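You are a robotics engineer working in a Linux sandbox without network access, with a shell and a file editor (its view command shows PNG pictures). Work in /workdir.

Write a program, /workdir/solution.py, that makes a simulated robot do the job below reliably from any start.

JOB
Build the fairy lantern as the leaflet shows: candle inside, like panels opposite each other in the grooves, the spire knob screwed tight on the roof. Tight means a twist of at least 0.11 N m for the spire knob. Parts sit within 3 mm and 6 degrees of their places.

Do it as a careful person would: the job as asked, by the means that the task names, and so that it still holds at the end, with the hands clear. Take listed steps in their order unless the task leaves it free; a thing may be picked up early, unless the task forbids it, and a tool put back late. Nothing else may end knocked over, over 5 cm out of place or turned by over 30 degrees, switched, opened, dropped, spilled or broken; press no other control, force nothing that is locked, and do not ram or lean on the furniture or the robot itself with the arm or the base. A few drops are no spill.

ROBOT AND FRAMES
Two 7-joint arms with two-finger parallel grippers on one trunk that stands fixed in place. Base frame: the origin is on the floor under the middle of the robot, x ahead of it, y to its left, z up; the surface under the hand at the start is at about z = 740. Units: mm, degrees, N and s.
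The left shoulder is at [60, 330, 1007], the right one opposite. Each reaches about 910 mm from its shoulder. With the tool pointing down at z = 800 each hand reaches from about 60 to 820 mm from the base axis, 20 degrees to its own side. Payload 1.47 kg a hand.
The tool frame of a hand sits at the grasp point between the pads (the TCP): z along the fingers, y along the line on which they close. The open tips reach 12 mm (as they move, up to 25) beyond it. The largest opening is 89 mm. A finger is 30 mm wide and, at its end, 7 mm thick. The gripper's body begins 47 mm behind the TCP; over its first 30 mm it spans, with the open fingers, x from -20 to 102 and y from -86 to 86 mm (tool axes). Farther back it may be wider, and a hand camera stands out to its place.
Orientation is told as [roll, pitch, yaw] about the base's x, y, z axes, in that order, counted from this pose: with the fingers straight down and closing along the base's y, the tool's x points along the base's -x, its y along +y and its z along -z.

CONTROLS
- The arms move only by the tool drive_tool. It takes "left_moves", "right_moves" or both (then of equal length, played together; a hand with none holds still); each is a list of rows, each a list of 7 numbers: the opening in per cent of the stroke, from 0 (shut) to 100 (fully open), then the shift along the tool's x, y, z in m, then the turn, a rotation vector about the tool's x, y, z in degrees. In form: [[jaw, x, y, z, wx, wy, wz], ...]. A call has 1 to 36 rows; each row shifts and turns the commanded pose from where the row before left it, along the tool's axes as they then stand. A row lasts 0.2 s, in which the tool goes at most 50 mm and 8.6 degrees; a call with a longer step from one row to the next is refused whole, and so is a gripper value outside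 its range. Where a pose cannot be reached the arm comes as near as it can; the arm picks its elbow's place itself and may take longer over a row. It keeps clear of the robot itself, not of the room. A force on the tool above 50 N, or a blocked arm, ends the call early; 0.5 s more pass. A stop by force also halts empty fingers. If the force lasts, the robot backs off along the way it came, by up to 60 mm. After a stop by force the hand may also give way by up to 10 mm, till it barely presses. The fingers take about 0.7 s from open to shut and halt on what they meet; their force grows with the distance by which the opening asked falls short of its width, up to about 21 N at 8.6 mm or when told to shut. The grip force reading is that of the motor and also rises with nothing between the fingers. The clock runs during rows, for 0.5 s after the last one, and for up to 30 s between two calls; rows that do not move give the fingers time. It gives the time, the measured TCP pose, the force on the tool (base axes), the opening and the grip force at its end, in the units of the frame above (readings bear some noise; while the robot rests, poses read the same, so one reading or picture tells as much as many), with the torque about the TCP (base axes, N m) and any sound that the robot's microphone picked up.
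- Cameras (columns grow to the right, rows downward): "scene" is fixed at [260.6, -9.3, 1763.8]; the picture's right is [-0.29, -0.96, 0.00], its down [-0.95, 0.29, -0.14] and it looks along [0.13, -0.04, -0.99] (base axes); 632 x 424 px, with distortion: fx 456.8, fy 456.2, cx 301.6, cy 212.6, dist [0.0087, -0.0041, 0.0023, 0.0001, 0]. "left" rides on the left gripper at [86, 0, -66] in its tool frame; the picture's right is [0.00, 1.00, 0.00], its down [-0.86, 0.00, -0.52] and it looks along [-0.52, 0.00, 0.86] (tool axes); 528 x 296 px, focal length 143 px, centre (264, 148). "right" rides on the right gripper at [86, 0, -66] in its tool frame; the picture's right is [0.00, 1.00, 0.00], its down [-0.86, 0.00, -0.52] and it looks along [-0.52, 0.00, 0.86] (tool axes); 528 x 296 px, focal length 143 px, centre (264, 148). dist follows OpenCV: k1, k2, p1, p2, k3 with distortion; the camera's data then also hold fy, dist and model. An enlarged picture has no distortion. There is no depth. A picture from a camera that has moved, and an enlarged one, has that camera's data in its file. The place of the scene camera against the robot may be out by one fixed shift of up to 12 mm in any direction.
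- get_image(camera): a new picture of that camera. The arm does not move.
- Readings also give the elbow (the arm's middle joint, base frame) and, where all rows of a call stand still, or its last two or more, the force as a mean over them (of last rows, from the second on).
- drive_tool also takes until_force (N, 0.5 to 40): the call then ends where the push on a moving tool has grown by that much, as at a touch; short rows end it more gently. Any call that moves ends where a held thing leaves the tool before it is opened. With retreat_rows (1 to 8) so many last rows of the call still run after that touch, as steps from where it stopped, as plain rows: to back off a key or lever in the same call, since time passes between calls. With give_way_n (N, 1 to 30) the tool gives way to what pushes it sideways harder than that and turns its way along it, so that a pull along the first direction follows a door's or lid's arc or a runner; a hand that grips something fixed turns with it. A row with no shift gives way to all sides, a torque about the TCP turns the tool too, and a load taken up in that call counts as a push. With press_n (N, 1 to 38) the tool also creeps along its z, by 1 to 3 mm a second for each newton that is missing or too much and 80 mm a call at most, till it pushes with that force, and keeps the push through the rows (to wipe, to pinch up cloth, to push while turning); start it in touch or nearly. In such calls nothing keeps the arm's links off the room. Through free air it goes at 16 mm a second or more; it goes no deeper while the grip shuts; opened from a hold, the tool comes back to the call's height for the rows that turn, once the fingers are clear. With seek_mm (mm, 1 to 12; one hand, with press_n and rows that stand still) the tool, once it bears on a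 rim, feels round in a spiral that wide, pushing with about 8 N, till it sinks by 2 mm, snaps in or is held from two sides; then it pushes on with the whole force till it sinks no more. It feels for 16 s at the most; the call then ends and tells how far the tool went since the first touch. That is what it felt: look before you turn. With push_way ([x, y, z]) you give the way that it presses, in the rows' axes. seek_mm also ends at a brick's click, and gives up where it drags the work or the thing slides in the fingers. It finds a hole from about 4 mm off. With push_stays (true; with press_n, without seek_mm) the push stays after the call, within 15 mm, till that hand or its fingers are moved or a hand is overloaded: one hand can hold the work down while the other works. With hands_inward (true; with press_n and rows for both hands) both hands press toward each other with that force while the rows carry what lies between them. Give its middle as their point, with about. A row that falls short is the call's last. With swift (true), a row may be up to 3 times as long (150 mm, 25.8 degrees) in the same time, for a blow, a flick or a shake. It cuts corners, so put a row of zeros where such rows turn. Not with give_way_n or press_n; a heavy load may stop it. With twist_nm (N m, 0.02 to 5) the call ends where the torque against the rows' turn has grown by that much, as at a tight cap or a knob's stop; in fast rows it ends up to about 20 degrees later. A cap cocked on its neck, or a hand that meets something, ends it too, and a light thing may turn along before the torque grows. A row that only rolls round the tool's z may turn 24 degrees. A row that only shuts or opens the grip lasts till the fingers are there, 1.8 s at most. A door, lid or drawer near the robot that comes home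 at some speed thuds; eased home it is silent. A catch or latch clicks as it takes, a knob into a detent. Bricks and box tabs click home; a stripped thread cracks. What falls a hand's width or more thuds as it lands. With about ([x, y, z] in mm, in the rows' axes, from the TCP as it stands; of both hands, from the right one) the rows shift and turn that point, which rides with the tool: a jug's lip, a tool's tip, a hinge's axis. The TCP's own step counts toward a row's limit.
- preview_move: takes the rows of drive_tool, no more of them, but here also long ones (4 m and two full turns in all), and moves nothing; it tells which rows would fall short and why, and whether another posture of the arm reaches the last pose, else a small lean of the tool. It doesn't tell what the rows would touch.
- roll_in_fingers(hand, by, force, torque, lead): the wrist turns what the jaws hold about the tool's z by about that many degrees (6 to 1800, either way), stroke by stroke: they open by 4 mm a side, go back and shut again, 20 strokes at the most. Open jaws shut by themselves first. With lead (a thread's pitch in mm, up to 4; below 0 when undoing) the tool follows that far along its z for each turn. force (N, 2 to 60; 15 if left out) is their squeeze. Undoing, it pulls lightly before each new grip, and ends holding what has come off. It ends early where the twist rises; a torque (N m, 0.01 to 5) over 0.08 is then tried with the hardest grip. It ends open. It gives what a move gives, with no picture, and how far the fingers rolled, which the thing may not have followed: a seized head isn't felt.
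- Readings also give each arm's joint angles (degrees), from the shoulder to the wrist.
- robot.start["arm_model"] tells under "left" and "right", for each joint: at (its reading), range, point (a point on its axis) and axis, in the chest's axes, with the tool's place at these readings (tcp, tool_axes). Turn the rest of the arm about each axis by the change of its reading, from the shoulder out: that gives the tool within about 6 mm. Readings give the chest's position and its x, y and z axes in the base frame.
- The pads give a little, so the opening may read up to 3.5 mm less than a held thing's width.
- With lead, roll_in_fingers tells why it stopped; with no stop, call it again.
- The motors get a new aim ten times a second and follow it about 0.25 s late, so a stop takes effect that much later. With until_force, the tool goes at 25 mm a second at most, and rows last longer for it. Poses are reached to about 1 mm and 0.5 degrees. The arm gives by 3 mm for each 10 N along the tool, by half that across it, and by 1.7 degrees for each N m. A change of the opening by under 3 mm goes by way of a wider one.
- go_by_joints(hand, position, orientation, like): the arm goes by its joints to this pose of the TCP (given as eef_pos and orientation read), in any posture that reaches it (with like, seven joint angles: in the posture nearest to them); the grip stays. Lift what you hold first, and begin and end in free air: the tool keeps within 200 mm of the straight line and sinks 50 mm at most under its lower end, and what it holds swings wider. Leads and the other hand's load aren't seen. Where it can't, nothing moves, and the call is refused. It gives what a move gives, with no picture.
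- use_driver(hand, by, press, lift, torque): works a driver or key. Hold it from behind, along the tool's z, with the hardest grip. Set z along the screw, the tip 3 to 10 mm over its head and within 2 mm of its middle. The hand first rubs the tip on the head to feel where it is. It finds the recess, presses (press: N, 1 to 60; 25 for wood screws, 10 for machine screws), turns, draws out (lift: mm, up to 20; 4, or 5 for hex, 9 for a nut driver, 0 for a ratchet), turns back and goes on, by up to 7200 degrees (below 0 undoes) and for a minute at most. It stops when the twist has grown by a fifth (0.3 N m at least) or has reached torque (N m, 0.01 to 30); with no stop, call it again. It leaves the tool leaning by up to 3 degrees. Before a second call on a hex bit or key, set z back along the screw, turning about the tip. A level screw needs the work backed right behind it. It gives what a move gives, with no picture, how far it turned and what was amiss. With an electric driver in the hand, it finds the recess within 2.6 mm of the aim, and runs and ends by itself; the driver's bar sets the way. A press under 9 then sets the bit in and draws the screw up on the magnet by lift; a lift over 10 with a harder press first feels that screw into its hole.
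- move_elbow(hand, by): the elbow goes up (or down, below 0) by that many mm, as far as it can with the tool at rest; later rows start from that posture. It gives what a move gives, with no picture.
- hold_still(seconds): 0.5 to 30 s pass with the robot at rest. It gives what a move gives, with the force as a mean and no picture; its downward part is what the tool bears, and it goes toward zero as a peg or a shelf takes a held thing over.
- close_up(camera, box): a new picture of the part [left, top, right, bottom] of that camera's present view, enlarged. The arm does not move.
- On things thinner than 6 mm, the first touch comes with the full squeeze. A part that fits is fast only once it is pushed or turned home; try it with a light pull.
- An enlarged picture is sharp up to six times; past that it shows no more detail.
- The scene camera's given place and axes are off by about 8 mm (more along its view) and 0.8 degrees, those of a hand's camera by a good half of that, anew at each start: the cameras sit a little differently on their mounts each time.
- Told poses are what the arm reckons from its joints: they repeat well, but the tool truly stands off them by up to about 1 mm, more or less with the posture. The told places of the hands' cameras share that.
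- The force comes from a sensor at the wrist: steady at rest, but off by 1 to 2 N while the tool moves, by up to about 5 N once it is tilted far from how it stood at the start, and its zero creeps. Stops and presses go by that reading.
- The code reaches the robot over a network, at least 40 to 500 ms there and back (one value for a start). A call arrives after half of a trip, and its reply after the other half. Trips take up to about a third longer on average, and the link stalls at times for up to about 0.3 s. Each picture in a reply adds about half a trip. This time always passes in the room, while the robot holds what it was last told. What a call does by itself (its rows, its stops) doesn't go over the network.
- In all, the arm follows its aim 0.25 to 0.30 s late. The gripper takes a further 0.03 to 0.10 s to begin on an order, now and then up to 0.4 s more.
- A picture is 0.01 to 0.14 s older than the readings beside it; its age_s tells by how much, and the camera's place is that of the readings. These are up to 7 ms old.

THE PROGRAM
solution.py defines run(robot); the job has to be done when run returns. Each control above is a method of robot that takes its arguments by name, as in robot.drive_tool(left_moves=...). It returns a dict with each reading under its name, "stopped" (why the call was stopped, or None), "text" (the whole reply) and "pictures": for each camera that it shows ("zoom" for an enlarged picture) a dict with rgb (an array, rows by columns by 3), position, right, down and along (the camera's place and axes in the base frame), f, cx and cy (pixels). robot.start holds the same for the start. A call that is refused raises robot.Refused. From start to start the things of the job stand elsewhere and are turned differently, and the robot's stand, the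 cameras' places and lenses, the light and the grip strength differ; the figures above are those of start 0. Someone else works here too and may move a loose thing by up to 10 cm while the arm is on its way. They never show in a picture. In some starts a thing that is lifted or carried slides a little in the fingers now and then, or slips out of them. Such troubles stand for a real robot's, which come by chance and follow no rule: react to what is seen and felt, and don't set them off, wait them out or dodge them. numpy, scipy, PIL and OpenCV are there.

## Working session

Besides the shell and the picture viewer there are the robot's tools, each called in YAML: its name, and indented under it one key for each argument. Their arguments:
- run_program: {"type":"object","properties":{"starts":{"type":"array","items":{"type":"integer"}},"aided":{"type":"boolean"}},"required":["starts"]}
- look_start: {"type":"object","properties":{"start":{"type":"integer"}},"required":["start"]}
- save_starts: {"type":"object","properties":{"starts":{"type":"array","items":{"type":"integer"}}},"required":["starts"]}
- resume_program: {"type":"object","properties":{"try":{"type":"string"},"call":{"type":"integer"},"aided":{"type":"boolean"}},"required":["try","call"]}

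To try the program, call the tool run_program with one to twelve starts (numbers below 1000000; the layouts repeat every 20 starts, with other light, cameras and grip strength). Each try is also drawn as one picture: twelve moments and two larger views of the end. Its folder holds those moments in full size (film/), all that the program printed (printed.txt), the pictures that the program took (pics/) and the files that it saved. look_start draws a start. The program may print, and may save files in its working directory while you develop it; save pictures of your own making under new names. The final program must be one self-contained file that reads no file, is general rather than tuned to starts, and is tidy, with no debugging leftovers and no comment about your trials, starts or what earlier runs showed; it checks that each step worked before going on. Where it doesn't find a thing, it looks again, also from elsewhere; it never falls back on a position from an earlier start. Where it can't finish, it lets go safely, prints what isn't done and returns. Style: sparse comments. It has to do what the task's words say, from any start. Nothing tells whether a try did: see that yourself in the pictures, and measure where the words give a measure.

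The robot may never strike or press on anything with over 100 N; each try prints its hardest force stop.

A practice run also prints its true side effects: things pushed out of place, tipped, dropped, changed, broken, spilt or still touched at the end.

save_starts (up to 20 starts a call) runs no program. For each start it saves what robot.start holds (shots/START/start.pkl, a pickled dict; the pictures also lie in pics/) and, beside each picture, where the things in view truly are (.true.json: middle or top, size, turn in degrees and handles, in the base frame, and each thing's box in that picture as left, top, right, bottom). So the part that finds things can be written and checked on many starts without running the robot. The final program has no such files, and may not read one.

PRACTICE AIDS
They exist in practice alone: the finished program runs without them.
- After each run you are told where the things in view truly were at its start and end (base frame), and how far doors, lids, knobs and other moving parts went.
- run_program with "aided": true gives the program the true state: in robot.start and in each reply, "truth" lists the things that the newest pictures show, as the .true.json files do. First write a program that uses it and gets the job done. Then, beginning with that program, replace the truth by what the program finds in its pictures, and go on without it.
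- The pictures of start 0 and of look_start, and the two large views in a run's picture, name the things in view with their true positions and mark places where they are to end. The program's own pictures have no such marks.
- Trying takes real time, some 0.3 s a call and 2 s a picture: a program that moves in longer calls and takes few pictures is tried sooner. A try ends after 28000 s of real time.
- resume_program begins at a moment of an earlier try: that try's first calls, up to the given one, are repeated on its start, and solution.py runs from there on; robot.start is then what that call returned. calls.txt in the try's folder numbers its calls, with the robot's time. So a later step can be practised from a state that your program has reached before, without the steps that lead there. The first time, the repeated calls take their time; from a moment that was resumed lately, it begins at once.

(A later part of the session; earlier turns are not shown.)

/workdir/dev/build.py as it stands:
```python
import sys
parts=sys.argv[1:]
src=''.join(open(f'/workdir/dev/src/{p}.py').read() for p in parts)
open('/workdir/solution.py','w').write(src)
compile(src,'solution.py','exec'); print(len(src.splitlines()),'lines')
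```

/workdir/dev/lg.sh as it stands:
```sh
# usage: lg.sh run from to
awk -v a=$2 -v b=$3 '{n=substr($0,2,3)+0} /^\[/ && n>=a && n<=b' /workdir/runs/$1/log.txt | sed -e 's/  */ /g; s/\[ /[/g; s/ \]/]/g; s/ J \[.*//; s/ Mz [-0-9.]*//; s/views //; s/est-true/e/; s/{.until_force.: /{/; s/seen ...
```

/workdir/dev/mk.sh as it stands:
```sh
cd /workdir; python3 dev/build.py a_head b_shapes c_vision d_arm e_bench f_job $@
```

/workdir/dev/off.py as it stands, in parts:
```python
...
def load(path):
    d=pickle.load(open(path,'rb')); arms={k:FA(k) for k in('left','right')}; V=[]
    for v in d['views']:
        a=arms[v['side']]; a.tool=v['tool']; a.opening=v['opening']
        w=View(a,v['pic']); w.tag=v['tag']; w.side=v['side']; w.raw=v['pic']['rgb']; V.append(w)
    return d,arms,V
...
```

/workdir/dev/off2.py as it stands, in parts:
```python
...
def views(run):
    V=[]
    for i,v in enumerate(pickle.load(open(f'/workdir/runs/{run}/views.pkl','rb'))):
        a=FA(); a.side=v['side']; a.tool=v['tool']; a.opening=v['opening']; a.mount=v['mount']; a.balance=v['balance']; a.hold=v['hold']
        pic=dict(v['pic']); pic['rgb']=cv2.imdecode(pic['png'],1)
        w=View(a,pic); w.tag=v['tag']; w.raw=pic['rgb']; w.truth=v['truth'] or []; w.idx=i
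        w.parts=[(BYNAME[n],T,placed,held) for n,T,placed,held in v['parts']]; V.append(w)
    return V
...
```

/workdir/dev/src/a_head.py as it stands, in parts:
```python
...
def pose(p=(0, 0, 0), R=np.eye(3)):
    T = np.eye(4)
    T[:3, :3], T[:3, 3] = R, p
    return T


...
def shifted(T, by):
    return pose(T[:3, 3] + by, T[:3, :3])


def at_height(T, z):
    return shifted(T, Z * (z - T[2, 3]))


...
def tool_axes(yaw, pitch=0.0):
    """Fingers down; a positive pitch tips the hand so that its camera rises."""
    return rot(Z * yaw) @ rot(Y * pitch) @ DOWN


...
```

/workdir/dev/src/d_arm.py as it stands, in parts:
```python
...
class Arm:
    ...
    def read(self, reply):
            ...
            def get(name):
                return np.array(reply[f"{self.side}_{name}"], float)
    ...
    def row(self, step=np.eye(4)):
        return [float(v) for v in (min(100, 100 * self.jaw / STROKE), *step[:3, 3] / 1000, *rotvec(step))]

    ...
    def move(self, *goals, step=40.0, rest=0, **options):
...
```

```bash
cd /workdir; cat dev/src/z_exp.py; sed -n 95,110p runs/011_start100/calls.txt | cut -c1-250; cat runs/012_start108/printed.txt | head -40
```

```text
def run(robot):
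    import pickle
    np.set_printoptions(precision=1, suppress=True, linewidth=200)
    J = Job(robot); J.wake(); out = {}
    for arm in J.arms:
        rec = []
        def note(tag): rec.append((tag, arm.aim.copy(), arm.tool.copy(), arm.joints.copy()))
        P = pose((480, -10, 960), tool_axes(90 * arm.outward + 0))
        J.travel(arm, P); note('at')
        for k in range(3): arm.drive([arm.row()] * 2); note('rest')
        for ax, name in ((X, 'x'), (Y, 'y')):
            for sg in (1, -1, 1):
                for k in range(10):
                    arm.move(shifted(arm.aim, sg * 0.3 * ax), rest=1); note(name)
        for rep in range(3):
            for k in range(5): arm.move(shifted(arm.aim, -Z * 4), rest=1); note('down')
            arm.move(shifted(arm.aim, Z * 20), rest=1); note('up')
        for rep in range(4):
            arm.move(shifted(arm.aim, -Z * 20), step=5, until_force=6); note('gdown')
            arm.move(shifted(arm.aim, Z * 20), rest=1); note('up')
        for rep in range(8):
            d = np.r_[np.random.uniform(-1, 1, 2), 0]
            arm.move(shifted(arm.aim, d + 8 * Z), shifted(arm.aim, d), step=4, rest=1); note('hop')
        for rep in range(8):
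            d = np.r_[np.random.uniform(-1, 1, 2), 0]
            g = shifted(arm.aim, d)
            arm.move(shifted(g, np.array([4., 4, 4])), g, step=3, rest=1); note('diag')
        out[arm.side] = rec
    pickle.dump(out, open('exp.pkl', 'wb'))
95 177.3 s drive_tool
96 178.4 s drive_tool
97 179.7 s drive_tool
98 181.1 s drive_tool
99 188.4 s drive_tool
100 188.5 s close_up
101 190.1 s drive_tool
102 191.1 s drive_tool
103 192.7 s drive_tool
104 194.0 s drive_tool
105 195.7 s drive_tool
106 197.8 s drive_tool
107 197.9 s close_up
108 203.3 s go_by_joints
109 204.5 s drive_tool
110 204.7 s close_up
```

```bash
cd /workdir; cat > dev/src/z_exp.py <<'EOF'


def run(robot):
    import pickle
    np.set_printoptions(precision=1, suppress=True, linewidth=200)
    s0 = pickle.load(open('/workdir/shots/0/start.pkl', 'rb'))
    for k in ('arm_model', 'pictures', 'chest position'):
        if not robot.start.get(k): robot.start[k] = s0[k]
    arm = Arm(robot, 'left'); arm.jaw = 0
    top = pose((487.6, -57.5, 874), tool_axes(-90.4))
    def base():
        r = robot.get_image(camera='scene')
        return [(t['name'][:12], t['centre'], t['tilt'], t['yaw']) for t in r['truth'] if 'centre' in t and ('base' in t['name'] or ('post' in t['name'] and t['centre'][1] < 50))]
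    print(base())
    for d, seek, press in [((0, 0), 3, 6), ((1.5, 0), 3, 6), ((0, 1.5), 3, 6), ((-2, 0), 3, 6), ((0, -2), 3, 6), ((1.5, 1.5), 3, 6), ((-2, 2), 3, 6), ((2.5, -1), 4, 6), ((-1.5, -1.5), 3, 8), ((0, 3), 4, 6)]:
        g = shifted(top, (*d, 0))
        arm.move(g, step=10, rest=2)
        p0 = arm.tool[:3, 3].copy()
        arm.move(at_height(arm.aim, 854), step=5, until_force=6)
        print('offset', d, 'from', p0, 'stop', arm.tool[:3, 3], 'F', arm.force)
        if arm.tool[2, 3] > 863:
            t0 = robot.hold_still(seconds=0.5)['t']
            r = arm.read(robot.drive_tool(left_moves=[arm.row()] * 2, press_n=press, seek_mm=seek))
            arm.aim = arm.tool
            print('   seek', round(r['t'] - t0, 1), 's', arm.tool[:3, 3], 'F', arm.force, 'w', arm.opening, '|', r['stopped'], '|', r['text'].split('\n')[0][:200])
            print('   ', base())
        arm.move(at_height(arm.aim, 876), step=6, rest=2)
    print(base())
EOF
sh dev/mk.sh z_exp
```

```text
1261 lines
```

resume_program:
  try: "011_start100"
  call: 102
  aided: true

```text
start 100: the program ran to its end; ended at 339 s after 59 calls; force stops 0; side effects: fl post3 is still touched; picture: runs/013_start100/film.png
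truly, at the start (base frame, mm): electric candle middle [289.0, -199.0, 777.0], turned -52.0 degrees; grooved post middle [330.0, 145.0, 813.0], turned -90.0 degrees; grooved post middle [400.0, 145.0, 813.0], turned -90.0 degrees; grooved post middle [470.0, 145.0, 813.0], turned -90.0 degrees; grooved post middle [540.0, 145.0, 813.0], turned -90.0 degrees; moon panel middle [327.0, 247.0, 803.0], turned -90.0 degrees; star panel middle [397.0, 247.0, 803.0], turned -90.0 degrees; moon panel middle [537.0, 247.0, 803.0], turned -90.0 degrees; star panel middle [467.0, 247.0, 803.0], turned -90.0 degrees; lantern roof middle [531.0, -205.0, 785.0], turned 75.0 degrees; spire knob middle [475.0, -333.0, 770.0], turned -38.0 degrees; lantern base middle [445.0, -15.0, 761.0], turned -90.0 degrees; lantern project board middle [435.0, -15.0, 754.0], turned -90.0 degrees; lantern leaflet middle [774.0, 67.0, 873.0], turned -82.0 degrees
truly, at the end (base frame, mm): electric candle middle [444.0, -16.0, 791.0], turned -173.0 degrees; grooved post middle [330.0, 145.0, 813.0], turned -90.0 degrees; grooved post middle [400.0, 145.0, 813.0], turned -90.0 degrees; grooved post middle [470.0, 145.0, 813.0], turned -90.0 degrees; grooved post middle [489.0, -54.0, 839.0], turned 90.0 degrees; moon panel middle [325.0, 247.0, 803.0], turned -90.0 degrees; star panel middle [395.0, 247.0, 803.0], turned -90.0 degrees; moon panel middle [535.0, 247.0, 803.0], turned -90.0 degrees; star panel middle [465.0, 247.0, 803.0], turned -90.0 degrees; lantern roof middle [531.0, -205.0, 785.0], turned 75.0 degrees; spire knob middle [475.0, -333.0, 770.0], turned -38.0 degrees; lantern base middle [444.0, -16.0, 761.0], turned -91.0 degrees; lantern project board middle [435.0, -15.0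, 754.0], turned -90.0 degrees; lantern leaflet middle [774.0, 67.0, 873.0], turned -82.0 degrees; green t-shirt middle [615.0, -524.0, 775.0], its own corners (two of the hem, then the upper outer ends) [[572.0, -524.0, 745.0], [615.0, -540.0, 745.0], [664.0, -604.0, 745.0], [604.0, -418.0, 747.0]], the middle of its top edge [665.0, -499.0, 745.0], 20% lying open; shirt basket middle [620.0, -520.0, 765.0], turned -90.0 degrees
hand): it sank and bears again, or is held from two sides; the commanded pose is now the measured one | t: 235.1
    [('grooved post', [488.0, -60.0, 821.0], 1, 90.0), ('lantern base', [446.0, -16.0, 761.0], 0, -90.0)]
offset (-2, 0) from [485.9 -57.1 873.9] stop [486.4 -57.  867.3] F [-0.5  0.2  0.3]
   seek 10.1 s [489.2 -58.1 856.9] F [-0.3  0.1  0.4] w 18.1 | stopped in row 2 (left hand): it sank and bears again, or is held from two sides; the commanded pose is now the measured one | t: 250.9
    [('grooved post', [489.0, -58.0, 821.0], 1, 90.0), ('lantern base', [446.0, -16.0, 761.0], 0, -90.0)]
offset (0, -2) from [487.7 -59.8 874.2] stop [487.9 -59.4 866.3] F [-0.2  0.3 -0.2]
   seek 3.6 s [487.8 -59.4 857. ] F [ 0.5  0.  -0.1] w 18.1 | stopped in row 2 (left hand): it sank and bears again, or is held from two sides; the commanded pose is now the measured one | t: 260.4
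    [('grooved post', [488.0, -59.0, 821.0], 0, 90.0), ('lantern base', [446.0, -16.0, 761.0], 0, -90.0)]
offset (1.5, 1.5) from [489.5 -56.2 873.6] stop [489.  -55.9 866.7] F [-0.6  0.1  0.2]
   seek 12.0 s [486.5 -59.6 856.2] F [0.3 0.4 0.8] w 18.1 | stopped in row 2 (left hand): it sank and bears again, or is held from two sides; the commanded pose is now the measured one | t: 278.2
    [('grooved post', [487.0, -59.0, 821.0], 1, 90.0), ('lantern base', [446.0, -16.0, 761.0], 0, -90.0)]
offset (-2, 2) from [485.8 -55.8 873.8] stop [486.2 -56.  866.1] F [-0.2 -0.1 -0.1]
   seek 17.2 s [486.9 -57.2 864.9] F [0.6 1.4 3.9] w 18.1 | None | t: 301.3
    [('grooved post', [487.0, -57.0, 831.0], 2, 89.0), ('lantern base', [445.0, -16.0, 761.0], 0, -90.0)]
offset (2.5, -1) from [488.3 -59.7 870.6] stop [487.6 -59.1 864.4] F [-0.4 -0.9  0.1]
   seek 3.1 s [488.1 -59.2 854.9] F [ 0.  -0.2  0.2] w 18.1 | stopped in row 2 (left hand): it sank and bears again, or is held from two sides; the commanded pose is now the measured one | t: 309.6
    [('grooved post', [488.0, -59.0, 821.0], 0, 90.0), ('lantern base', [445.0, -16.0, 761.0], 0, -90.0)]
offset (-1.5, -1.5) from [486.8 -59.1 874.6] stop [487.  -58.5 854.9] F [ 2.  -0.3  1.5]
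offset (0, 3) from [487.6 -54.1 873.9] stop [488.2 -54.8 864.8] F [-0.4  0.1  0.3]
   seek 17.2 s [488.6 -55.1 863.7] F [-1.9  0.6  5.4] w 18.1 | None | t: 337.4
    [('grooved post', [489.0, -54.0, 831.0], 1, 91.0), ('lantern base', [444.0, -16.0, 761.0], 0, -91.0)]
[('grooved post', [489.0, -54.0, 839.0], 1, 90.0), ('lantern base', [444.0, -16.0, 761.0], 0, -91.0)]
```

```bash
cd /workdir; cut -c1-330 runs/013_start100/printed.txt | head -12
```

```text
[('grooved post', [488.0, -57.0, 835.0], 1, 90.0), ('lantern base', [445.0, -15.0, 761.0], 0, -90.0)]
offset (0, 0) from [487.1 -57.9 874.4] stop [487.6 -58.1 867. ] F [-0.3  0.  -0.5]
   seek 17.9 s [488.9 -58.7 857.8] F [-3.1  3.5  6.3] w 18.4 | None | t: 212.9
    [('grooved post', [489.0, -58.0, 821.0], 1, 89.0), ('lantern base', [445.0, -15.0, 761.0], 0, -90.0)]
offset (1.5, 0) from [489.  -58.5 870.8] stop [488.7 -58.8 866.2] F [-0.6  0.   0. ]
   seek 2.8 s [488.6 -59.4 857.8] F [-0.2 -0.1  0. ] w 18.1 | stopped in row 2 (left hand): it sank and bears again, or is held from two sides; the commanded pose is now the measured one | t: 221.3
    [('grooved post', [489.0, -59.0, 821.0], 0, 91.0), ('lantern base', [446.0, -16.0, 761.0], 0, -90.0)]
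offset (0, 1.5) from [487.5 -56.7 873.8] stop [488.2 -56.4 867.7] F [-0.3  0.1 -0.2]
   seek 7.9 s [486.8 -60.4 857.7] F [0.3 0.3 0.6] w 18.1 | stopped in row 2 (left hand): it sank and bears again, or is held from two sides; the commanded pose is now the measured one | t: 235.1
    [('grooved post', [488.0, -60.0, 821.0], 1, 90.0), ('lantern base', [446.0, -16.0, 761.0], 0, -90.0)]
offset (-2, 0) from [485.9 -57.1 873.9] stop [486.4 -57.  867.3] F [-0.5  0.2  0.3]
   seek 10.1 s [489.2 -58.1 856.9] F [-0.3  0.1  0.4] w 18.1 | stopped in row 2 (left hand): it sank and bears again, or is held from two sides; the commanded pose is now the measured one | t: 250.9
```

```bash
cd /workdir; awk '{n=substr($0,2,3)+0} /^\[/ && n>=360 && n<=474' runs/011_start100/log.txt | grep -v settle | sed -e 's/  */ /g; s/ tip \[[^]]*\]//; s/ J \[.*//; s/right tcp//' | cut -c1-150 | awk 'NR<=16 || NR>=68'; sh dev/lg.sh 011_start112 66 82 170
```

```text
[361 617] pick  [ 474.6 -332. 807.3] yaw -90 w 26.7 F [-0.2 0.5 -0.4] Mz -0.03
[363 622] fit spire knob views [83] sc 0.73 [81] seen 106 moved [ 0. 0. 0. -0. 0. -0.] [446.1 -14.6 970. ] lean 0.2 yaw 99.3 | est-true [ 0.1 0.4 -0. 
[363 622] fit spire knob views [83] sc 0.73 [81] seen 107 moved [-0.7 0. 1. -0. 1.1 -0. ] [447. -14.4 969. ] lean 1.3 yaw 99.3 | est-true [ 1. 0.6 -1.
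[363 622] fit base views [83] sc 0.73 [75] seen 594 moved [ 0. -0.2 -0.3 0. -0. -0.3] [444.9 -14.4 760.5] lean 0.0 yaw -0.3 | est-true [-0.1 0.6 -0.5]
[366 627] drive 2 {'until_force': 6} STOPPED  [444. -14.7 962.8] yaw 9 w 26.7 F [-0.2 -0.3 0.3] Mz -0.01
[366 627] put dz 6.4  [444. -14.7 962.8] yaw 9 w 26.7 F [-0.2 -0.3 0.3] Mz -0.01
[367 628] STOP drive_tool stopped in row 2 (right hand): the torque grew by the amount asked; the commanded pose is now the measured one
[367 628] drive 46 {'twist_nm': 0.05} STOPPED  [443.9 -14.4 962.8] yaw 9 w 26.7 F [-0.3 0.2 0. ] Mz -0.03
[368 629] drive 2 {}  [444. -14.4 962.8] yaw 9 w 26.7 F [-0.1 0.1 0.1] Mz -0.03
[369 630] drive 1 {}  [443.9 -14.4 962.8] yaw 5 w 26.7 F [-0.3 0.1 0.1] Mz 0.01
[370 631] drive 2 {}  [443.9 -14.4 962.8] yaw 5 w 26.7 F [-0.5 0.1 -0.1] Mz 0.01
[371 632] drive 1 {}  [443.9 -14.4 962.8] yaw 1 w 26.7 F [ 0.1 0.1 -0.2] Mz 0.0
[372 633] drive 2 {}  [443.9 -14.4 962.8] yaw 1 w 26.7 F [ 0. -0.1 -0.1] Mz 0.01
[373 634] drive 1 {}  [443.9 -14.4 962.7] yaw -3 w 26.7 F [-0.1 -0.1 0. ] Mz 0.01
[374 635] drive 2 {}  [443.9 -14.4 962.7] yaw -3 w 26.7 F [-0.3 -0.2 0. ] Mz 0.01
[375 636] drive 1 {}  [443.9 -14.4 962.7] yaw -7 w 26.7 F [-0.1 -0.1 0.2] Mz 0.01
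[436 776] drive 46 {'twist_nm': 0.05}  [444.9 -14.6 961.4] yaw 68 w 26.7 F [ 0.1 0.1 -2. ] Mz 0.0
[437 778] drive 2 {}  [444.9 -14.6 962.2] yaw 68 w 41.3 F [ 0.1 -0.1 0.2] Mz -0.02
[439 787] drive 38 {}  [445.2 -14.7 962.5] yaw 8 w 41.3 F [ 0.1 -0.2 0. ] Mz -0.02
[440 788] drive 3 {}  [445.3 -14.8 962.5] yaw 7 w 41.3 F [ 0.2 -0.6 0.1] Mz -0.02
[441 789] drive 2 {}  [444.9 -14. 959.1] yaw 7 w 41.3 F [-0.3 0.2 -0.4] Mz 0.0
[442 790] drive 2 {}  [444.8 -14. 958. ] yaw 7 w 41.3 F [0.1 0.2 0. ] Mz 0.0
[443 791] drive 2 {}  [444.8 -15.6 958.1] yaw 7 w 41.3 F [-0.3 0.2 0. ] Mz -0.01
[444 792] drive 2 {}  [444.8 -14. 958. ] yaw 7 w 41.3 F [ 0.2 -0.1 0. ] Mz -0.01
[445 793] drive 2 {}  [444.9 -14.1 958. ] yaw 7 w 26.7 F [ 0.1 -0.6 -0.3] Mz 0.0
[447 804] drive 46 {'twist_nm': 0.05}  [445. -14.8 961.6] yaw 68 w 26.7 F [ 0.2 -0.3 -2.4] Mz 0.0
[448 806] drive 2 {}  [445.2 -14.6 962.5] yaw 68 w 41.3 F [ 0.1 0. -0.4] Mz 0.0
[450 815] drive 38 {}  [445.2 -15.1 962.8] yaw 7 w 41.3 F [-0.1 0.2 -0.2] Mz -0.01
[451 816] drive 3 {}  [445.2 -15.1 962.8] yaw 7 w 41.3 F [ 0.2 -0.1 -0.2] Mz -0.01
[452 817] drive 2 {}  [444.7 -13.8 958.4] yaw 7 w 41.3 F [ 0.3 -0.5 -0.1] Mz -0.01
[453 818] drive 2 {}  [445.4 -14.5 957.2] yaw 7 w 41.3 F [ 0.2 -0.1 0. ] Mz -0.01
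[454 819] drive 2 {}  [445.4 -14.4 957.3] yaw 7 w 41.3 F [ 0.1 -0.3 -0.1] Mz -0.02
[455 820] drive 2 {}  [444. -14.8 957.4] yaw 7 w 41.3 F [ 0.3 -0.1 0.1] Mz -0.01
[456 822] drive 2 {}  [444.1 -14.8 957.5] yaw 7 w 26.7 F [ 0.4 -0.2 0.6] Mz -0.02
[458 833] STOP drive_tool stopped in row 10 (right hand): the torque grew by the amount asked; the commanded pose is now the measured one
[458 833] drive 46 {'twist_nm': 0.05} STOPPED  [445.5 -14.8 961.4] yaw 77 w 26.7 F [ 0.3 0.1 -1.9] Mz -0.04
[459 834] drive 2 {}  [445.2 -14.7 961.1] yaw 77 w 26.7 F [ 0.2 0.2 -2.2] Mz -0.03
[460 835] drive 1 {}  [445.2 -14.8 961.4] yaw 73 w 26.7 F [ 0.2 -0.2 -2.4] Mz -0.01
[461 836] drive 2 {}  [445.2 -14.8 961.4] yaw 73 w 26.7 F [-0.2 0. -2.4] Mz -0.01
[462 837] drive 1 {}  [445.1 -14.8 961.5] yaw 69 w 26.7 F [-0.2 -0.4 -1. ] Mz 0.12
[463 838] drive 2 {}  [445.1 -14.9 961.1] yaw 69 w 26.7 F [ 0.2 0. -2.1] Mz 0.09
[464 839] drive 1 {}  [445. -15. 961.2] yaw 65 w 26.7 F [ 0. 0.2 -2.3] Mz 0.16
[465 840] drive 2 {}  [445. -15. 961.2] yaw 65 w 26.7 F [ 0.2 0.2 -2.6] Mz 0.14
[466 841] drive 1 {}  [445. -15. 961.3] yaw 61 w 26.7 F [-0.1 -0.1 -3.1] Mz 0.17
[467 842] drive 2 {}  [445. -15. 961.3] yaw 61 w 26.7 F [-0.2 -0.2 -3.1] Mz 0.16
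[468 843] drive 1 {}  [445.4 -15.2 961.4] yaw 67 w 26.7 F [ 0.2 -0.1 -1.9] Mz -0.03
[469 844] drive 2 {}  [444.6 -14.7 962.2] yaw 67 w 47.2 F [ 0.3 -0.2 0.1] Mz -0.02
[470 846] drive 5 {}  [ 445.3 -15.3 1032.1] yaw 67 w 47.2 F [ 0.1 -0.1 0. ] Mz -0.02
[474 852] fit base views [84, 85] sc 0.71 [74 70] seen 1667 moved [ 0.4 0.6 -0.2 -0. 0. 0.5] [445.3 -13.9 760.6] lean 0.0 yaw 0.2 | est-true [ 0.3 1.1
[474 852] fit spire knob views [84, 85] sc 0.80 [83 84] seen 203 moved [-0.2 0. -0.2 0. 0.3 0. ] [445.2 -13.9 949.4] lean 0.3 yaw 0.2 | est-true [ 0.2
[474 852] inspect ok 
[68 142] fit candle [18, 19, 20] sc 0.69 [59 69 84] moved [-0 0.2 0.1 -0.3 -0.4 -0] [327.4 102.7 758.2] lean 90.4 yaw 1.6 | e [0.4 -0.3 0.2] tilt 90 yaw -88.0
[71 148] settle err [0.2 -0.1 -0.1] cmd [0.3 -0.1 -0.1] 
[73 151] pick right tcp [326.7 102.3 800.8] yaw 2 tip [0.8 -20.6] w 36.4 F [-0.2 0.2 -0.4]
[75 158] fit candle [21] sc 0.63 [69] moved [0 -0 0 -0 0 -0] [544.4 -64.2 808.4] lean 0.1 yaw 119.7 | e [0.4 -0.2 -0.6] tilt 0 yaw -95.0
[75 158] fit candle [21] sc 0.62 [68] moved [0.2 -0 -0.1 -0 0.3 -0] [544.4 -64.2 808.7] lean 0.3 yaw 119.7 | e [0.4 -0.2 -0.3] tilt 0 yaw -95.0
[75 158] fit base [21] sc 0.74 [76] moved [0.3 0.2 0.1 0 -0 0.5] [544.9 -64.5 760] lean 0.0 yaw -0.0 | e [-0.1 0.5 -1] tilt 0 yaw -90.0
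[80 164] settle err [0.1 -0.3 -0] cmd [0.2 0.4 -0.2] 
[81 165] drive 3 {6} STOPPED right tcp [551.7 -75.6 793.3] yaw -60 tip [60.6 34.6] w 35.9 F [0.2 0.2 0.5]
[82 166] drive 2 {6} STOPPED right tcp [551.8 -75.8 793.3] yaw -60 tip [60.6 34.6] w 35.9 F [0.4 0 0.4]
```

```bash
cd /workdir; grep -l roll_in runs/*/calls.txt; grep -n "roll_in" runs/00[4-7]*/solution.py | cut -c1-220; for r in 005 006 007; do echo == $r; tail -22 runs/${r}_start0/printed.txt | cut -c1-260; done
```

```text
runs/006_start0/calls.txt
runs/007_start0/calls.txt
runs/006_start0/solution.py:149:        d=R.take(robot.roll_in_fingers(hand='right',by=180,torque=.14,lead=1.5,force=15)); R.say('roll',d)
== 005
r go [446.2 -15.1 925. ] p [446.4 -15.6 952.5] o [-0.2, 0.2, -90.2] F [ 0.4 -0.2 -0.9] M [0.03, 0.02, -0.01] w 29.9 20.7 t 377.3 stopped in row 11 (right hand): the force on the tool changed by as much as was asked; the commanded pose now lies on the row's lin
r go [446.2 -15.1 925. ] p [446.3 -15.7 951.8] o [-0.3, 0.1, -90.2] F [ 0.  -0.2 -0.7] M [0.05, 0.01, 0.02] w 29.9 20.9 t 379.0 stopped in row 6 (right hand): the force on the tool changed by as much as was asked; the commanded pose now lies on the row's line,
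r grip p [446.4 -15.8 951.8] o [-0.3, 0.1, -90.2] F [ 0.2 -0.2  0.1] M [0.03, 0.04, 0.02] w 53.6 0.1 t 380.2 None []
r go [ 446.2  -15.1 1020. ] p [ 445.6  -15.7 1019.9] o [-0.3, 0.1, -90.2] F [ 0.2 -0.4 -0.2] M [0.05, 0.04, 0.01] w 53.6 0.0 t 381.2 None []
   T {'name': 'lantern roof', 'centre': [446.0, -16.0, 916.0], 'size': [122.0, 122.0, 68.0], 'yaw': 90.0, 'tilt': 1, 'foot_top_z': [881.0, 951.0]}
r go [ 475 -333 1020] p [ 474.5 -332.8 1020.7] o [0.2, 0.1, 179.9] F [ 0.   0.1 -0.1] M [-0.02, 0.03, -0.01] w 53.6 0.1 t 384.3 None []
r go [ 475 -333  900] p [ 475.  -333.9  900.3] o [0.2, -0.2, 179.9] F [-0.3 -0.2 -0.3] M [0.03, -0.04, 0.01] w 53.6 0.1 t 385.5 None []
   T {'name': 'spire knob', 'centre': [475.0, -333.0, 770.0], 'size': [27.0, 27.0, 38.0], 'yaw': -38.0, 'tilt': 0, 'foot_top_z': [751.0, 789.0]}
r go [ 476.2 -333.1  880. ] p [ 476.7 -333.2  880.7] o [0.2, 0.0, 179.9] F [ 0.2 -0.2  0.2] M [0.03, 0.04, 0.01] w 53.6 0.0 t 386.4 None []
r go [ 476.2 -333.1  778. ] p [ 476.4 -333.8  779.2] o [0.2, 0.1, 179.9] F [ 0.1 -0.3  0.3] M [0.04, 0.03, 0.0] w 53.6 0.0 t 388.2 None []
r go [ 476.2 -333.1  778. ] p [ 476.6 -332.9  778. ] o [0.2, 0.1, 179.9] F [ 0.2 -0.3  0.1] M [0.03, 0.04, 0.0] w 53.6 0.0 t 389.6 None []
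r grip p [ 476.5 -332.8  778. ] o [0.2, 0.1, 179.9] F [0. 0. 0.] M [0.03, 0.04, 0.0] w 26.9 20.6 t 391.0 None []
r go [ 476.2 -333.1 1000. ] p [ 475.6 -332.4  999.4] o [0.2, 0.0, 179.9] F [ 0.1 -0.5 -1.2] M [0.08, 0.02, 0.0] w 26.9 21.4 t 392.7 None []
r go [ 400 -100 1020] p [ 399.6  -99.5 1019.1] o [0.0, -0.3, -89.9] F [ 0.3 -0.1 -0.3] M [0.01, 0.05, 0.01] w 26.9 20.9 t 395.7 None []
l go [ 400  250 1050] p [ 400.8  249.5 1049.7] o [0.0, 0.3, -179.8] F [-0.1 -0.2  0. ] M [0.04, 0.0, -0.01] w 22.1 0.1 t 398.9 None []
l go [ 400  250 1050] p [ 400.7  249.5 1049.6] o [0.3, 0.0, -89.9] F [-0.2 -0.2  0.3] M [0.01, -0.01, 0.01] w 22.1 0.2 t 401.9 None []
l go [ 400.     28.43 1051.45] p [ 401.4   29.  1051.1] o [0.1, -57.9, -90.1] F [ 0.   0.3 -1.1] M [-0.14, -0.01, 0.01] w 22.1 0.0 t 404.1 None []
r go [ 400. -160. 1020.] p [ 403.8 -133.5 1037.5] o [2.7, -39.4, -91.0] F [ 1.6  0.1 -2.7] M [-0.09, 0.17, -0.14] w 26.9 21.6 t 406.3 stopped in row 8 (right hand): the force on the tool passed its limit at 50 N (the readings are from after the stop) (hand on 
r go [ 400. -100. 1020.] p [ 399.4 -101.7 1020.2] o [0.1, -0.2, -90.0] F [-0.1 -0.2 -0.6] M [0.02, 0.0, 0.0] w 26.9 21.1 t 408.2 None [('stops so far', '1, the hardest at 50 N')]
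l go [ 400  300 1050] p [ 395.   302.1 1043.8] o [-1.3, 1.5, -89.9] F [ 0.3 -0.5  0.1] M [0.06, 0.05, -0.01] w 22.1 0.0 t 410.3 None [('stops so far', '1, the hardest at 50 N')]
l go [ 400  300 1050] p [ 400.1  299.8 1049.6] o [-0.3, -0.2, -179.6] F [ 0.   0.  -0.1] M [0.01, 0.01, -0.01] w 22.1 0.0 t 413.5 None [('stops so far', '1, the hardest at 50 N')]
l go [ 400  300 1050] p [ 400.2  299.5 1048.8] o [0.1, -0.4, 89.9] F [-0.1 -0.1  0.1] M [0.01, 0.0, 0.01] w 22.1 0.0 t 416.5 None [('stops so far', '1, the hardest at 50 N')]
== 006
   T spire knob [445.0, -16.0, 955.0] -130.0 0 [936.0, 974.0]
r roll p [444.3 -19.1 960.2] o [-0.4, -0.3, 90.2] F [0.3 0.  0. ] M [-0.01, 0.05, 0.0] w 40.7 0.0 t 489.9 None [('fingers rolled', 180.0), ('strokes', 3)]
   T spire knob [444.0, -16.0, 954.0] 51.0 0 [935.0, 973.0]
r roll p [444.6 -18.5 959.8] o [-0.4, -0.4, 90.2] F [0.2 0.  0.1] M [0.0, 0.04, -0.01] w 41.2 0.1 t 512.9 None [('fingers rolled', 180.0), ('strokes', 3)]
   T spire knob [445.0, -15.0, 954.0] -127.0 0 [935.0, 973.0]
r roll p [444.1 -19.  959.8] o [-0.3, -0.2, 90.3] F [ 0.2 -0.1  0.2] M [0.0, 0.04, -0.01] w 41.2 0.1 t 535.6 None [('fingers rolled', 180.0), ('strokes', 3)]
   T spire knob [445.0, -15.0, 953.0] 55.0 0 [934.0, 972.0]
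r roll p [444.4 -19.6 960.1] o [-0.4, -0.4, 90.0] F [ 0.2 -0.1  0.4] M [-0.01, 0.04, 0.0] w 41.2 0.0 t 558.6 None [('fingers rolled', 180.0), ('strokes', 3)]
   T spire knob [445.0, -16.0, 953.0] -122.0 0 [934.0, 972.0]
r roll p [444.9 -19.7 960.3] o [-0.8, -0.2, 90.3] F [ 0.  -0.2  0.1] M [0.02, 0.01, 0.0] w 41.2 0.2 t 581.5 None [('fingers rolled', 180.0), ('strokes', 3)]
   T spire knob [445.0, -16.0, 952.0] 60.0 0 [933.0, 971.0]
r roll p [445.6 -19.5 960.4] o [-0.5, -0.1, 89.9] F [ 0.2 -0.2  0.1] M [0.01, 0.03, 0.0] w 41.2 0.0 t 604.8 None [('fingers rolled', 180.0), ('strokes', 3)]
   T spire knob [445.0, -16.0, 952.0] -118.0 0 [933.0, 971.0]
r roll p [446.5 -19.4 960.2] o [-0.6, -0.2, 89.9] F [ 0.3 -0.4  0. ] M [0.05, 0.05, 0.0] w 41.2 0.0 t 627.7 None [('fingers rolled', 180.0), ('strokes', 3)]
   T spire knob [445.0, -16.0, 951.0] 65.0 0 [932.0, 970.0]
r roll p [445.6 -19.9 959.9] o [-0.5, 0.0, 90.1] F [ 0.2 -0.5 -0.2] M [0.06, 0.04, 0.0] w 41.2 0.1 t 650.0 None [('fingers rolled', 180.0), ('strokes', 3)]
   T spire knob [445.0, -16.0, 951.0] -112.0 0 [932.0, 970.0]
r roll p [444.8 -20.6 960.5] o [-0.4, -0.1, 89.8] F [ 0.1 -0.4  0.2] M [0.05, 0.02, 0.0] w 40.7 0.1 t 672.6 None [('fingers rolled', 180.0), ('strokes', 3)]
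   T spire knob [444.0, -16.0, 950.0] 75.0 0 [931.0, 969.0]
r go [ 444.8  -20.6 1020.5] p [ 444.7  -20.2 1020.8] o [-0.4, -0.2, 89.8] F [ 0.1 -0.2 -0.5] M [0.01, 0.02, -0.01] w 53.6 0.1 t 673.7 None []
   T lantern roof [444.0, -16.0, 905.0] 89.0 0 [871.0, 939.0]
   T lantern base [445.0, -15.0, 761.0] -90.0 0 [751.0, 771.0]
== 007
r turn p [445.8 -15.4 957. ] o [-0.2, 0.1, -4.9] F [ 0.2 -0.8  0.2] M [0.09, 0.04, 0.0] w 26.5 20.9 t 685.0 None []
r turn p [445.8 -15.4 957. ] o [-0.2, 0.0, -4.9] F [ 0.3 -0.8  0.1] M [0.09, 0.05, 0.0] w 26.5 20.8 t 685.8 None []
r turn p [445.8 -15.4 957. ] o [-0.2, 0.0, -4.9] F [ 0.2 -0.8  0.1] M [0.08, 0.03, 0.0] w 26.5 21.3 t 686.6 None []
r turn p [445.8 -15.4 957. ] o [-0.2, 0.0, -4.9] F [ 0.2 -0.7  0.1] M [0.08, 0.03, 0.0] w 26.5 20.9 t 687.4 None []
r turn p [445.8 -15.4 956.9] o [-0.2, 0.0, -4.9] F [ 0.2 -0.7  0. ] M [0.07, 0.03, 0.0] w 26.5 20.8 t 688.1 None []
r turn p [445.8 -15.4 956.9] o [-0.2, 0.0, -4.9] F [ 0.3 -0.7  0.1] M [0.08, 0.05, 0.0] w 26.5 21.3 t 688.9 None []
r turn p [445.8 -15.4 956.9] o [-0.2, 0.0, -4.9] F [ 0.3 -0.6 -0.1] M [0.06, 0.04, 0.0] w 26.5 20.9 t 689.7 None []
r turn p [445.8 -15.4 956.9] o [-0.2, 0.0, -4.9] F [ 0.2 -0.7  0. ] M [0.07, 0.04, 0.0] w 26.5 20.9 t 690.5 None []
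r turn p [445.8 -15.4 956.9] o [-0.2, 0.0, -4.9] F [ 0.3 -0.7  0.2] M [0.08, 0.04, 0.0] w 26.5 20.7 t 691.3 None []
r turn p [445.8 -15.4 956.9] o [-0.2, 0.0, -4.9] F [ 0.2 -0.7  0.1] M [0.08, 0.03, 0.0] w 26.5 20.9 t 692.1 None []
r turn p [445.8 -15.4 956.9] o [-0.2, 0.0, -4.9] F [ 0.2 -0.6  0.1] M [0.07, 0.03, 0.0] w 26.5 21.1 t 692.9 None []
r grip p [445.8 -15.4 956.9] o [-0.2, 0.0, -4.9] F [ 0.4 -0.4  0.1] M [0.05, 0.06, -0.01] w 40.0 0.1 t 694.1 None []
r grip p [446.  -15.2 956.9] o [0.1, -0.2, -140.8] F [-0.1  0.   0.1] M [0.06, 0.03, 0.0] w 26.9 21.1 t 698.7 None []
r turn p [446.2 -15.5 957.2] o [0.2, -0.1, -156.8] F [ 0.1 -0.3  0.1] M [0.03, 0.01, 0.04] w 26.5 20.5 t 700.0 None []
r turn p [445.6 -15.3 957.2] o [0.2, -0.1, -172.6] F [ 0.4 -0.4  0.2] M [0.05, 0.07, 0.14] w 26.0 20.5 t 701.4 None []
   T [('roof', [444.0, -16.0, 905.0], 86.0, 0), ('knob', [444.0, -15.0, 951.0], 52.0, 0), ('base', [445.0, -15.0, 761.0], -90.0, 0)]
r turn p [446.1 -15.6 957.2] o [0.2, -0.1, 171.5] F [ 0.3 -0.5  0. ] M [0.03, 0.04, 0.23] w 26.5 20.7 t 703.0 None []
   T [('roof', [444.0, -15.0, 905.0], 86.0, 0), ('knob', [444.0, -15.0, 951.0], 42.0, 0), ('base', [445.0, -15.0, 761.0], -90.0, 0)]
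r grip p [445.8 -15.4 957. ] o [0.2, -0.1, 171.0] F [ 0.4 -0.3  0.2] M [0.04, 0.06, -0.01] w 40.0 0.0 t 704.3 None []
   T [('post', [488.0, -59.0, 821.0], -91.0, 0), ('post', [402.0, -58.0, 821.0], -91.0, 0), ('post', [488.0, 27.0, 821.0], -91.0, 0), ('post', [402.0, 28.0, 821.0], -92.0, 0), ('anel', [402.0, -15.0, 820.0], -91.0, 0), ('anel', [444.0, -59.0, 820.0], 179.0, 0)
r go [ 445.8  -15.4 1017. ] p [ 445.4  -15.8 1016.9] o [0.2, -0.1, 170.9] F [ 0.3 -0.4 -0.2] M [0.06, 0.04, 0.0] w 53.1 0.2 t 705.4 None []
   T [('roof', [445.0, -15.0, 905.0], 88.0, 0), ('knob', [445.0, -15.0, 950.0], 45.0, 0), ('base', [445.0, -15.0, 761.0], -90.0, 0)]
```

```bash
cd /workdir; grep -h -o "stopped in row.*" runs/00[3-7]*/printed.txt | sed -e 's/row [0-9]*/row N/; s/\[.*//' | sort | uniq -c | sort -rn | cut -c1-330 | head; cat > /tmp/t1.py <<'EOF'
exec(open('/workdir/dev/off2.py').read())
V=views('011_start106'); v=V[-1]
print([(t['name'],t.get('centre'),t.get('tilt'),t.get('yaw')) for w in V[:6] for t in w.truth if 'candle' in t['name'] or 'knob' in t['name'] or 'leaflet' in t['name']][:8])
print(open('/workdir/runs/011_start106/log.txt').read()[-1500:][:900])
EOF
python3 /tmp/t1.py
```

```text
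     20 stopped in row N (left hand): the force on the tool changed by as much as was asked; the commanded pose now lies on the row's line, as far along as the tool got 
      6 stopped in row N (right hand): the force on the tool changed by as much as was asked; the commanded pose now lies on the row's line, as far along as the tool got 
      1 stopped in row N (right hand): the force on the tool passed its limit at 50 N (the readings are from after the stop) (hand on the other arm); the commanded pose is now the measured one 
      1 stopped in row N (left hand): the force on the tool changed by as much as was asked; the commanded pose now lies on the row's line, as far along as the tool got
[('electric candle', [172.0, 216.0, 758.0], 90, 83.0), ('spire knob', [206.0, 141.0, 762.0], 35, -121.0), ('electric candle', [172.0, 216.0, 758.0], 90, 83.0), ('spire knob', [206.0, 141.0, 762.0], 35, -121.0), ('electric candle', [172.0, 216.0, 758.0], 90, 83.0), ('spire knob', [206.0, 141.0, 762.0], 35, -121.0), ('lantern leaflet', [700.0, 10.0, 873.0], 0, -82.0), ('electric candle', [172.0, 216.0, 758.0], 90, 83.0)]
1.0, 1.0099999904632568] 
[ 56   107]    fit base views [12, 13, 14, 15, 16, 17] sc 0.87 [85 89 84 88 85 88] seen 4119 moved [ 0.  -0.3  0.7 -0.   0.  -0.8] [394.9  84.9 760.8] lean 0.0 yaw -0.7 | est-true [-0.1 -0.1 -0.2] tilt 0 yaw -90.0
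[ 56   107]    fit base views [12, 13, 14, 15, 16, 17, 0, 1, 2] sc 0.86 [85 89 84 88 84 88  0 88 85] seen 5370 moved [0.  0.  0.3 0.  0.  0.7] [394.9  84.9 761.1] lean 0.0 yaw -0.0 | est-true [-0.1 -0.1  0.1] tilt 0 yaw -90.0
[ 56   107] calibrate left [2.2 1.7 1.1] [ 0.4 -0.1 -0.5] bal [1.0099999904632568, 1.0, 1.0] 
[ 56   107] take_stock 
      base [394.9  84.9 761.1] lean 0
      roof [ 471.3 -150.2  783.1] lean 0
      post [489.9 244.8 813.9] lean 0
      post [350.  244.9 813.9] lean 0
      post [280.  244.7 813.8] lean 0
      post [419.9 244.9 813.8] lean 0
      moon panel [277.  346.6 803.7] lean 3
      moon panel [486.7 346.2 802.7] lean
```

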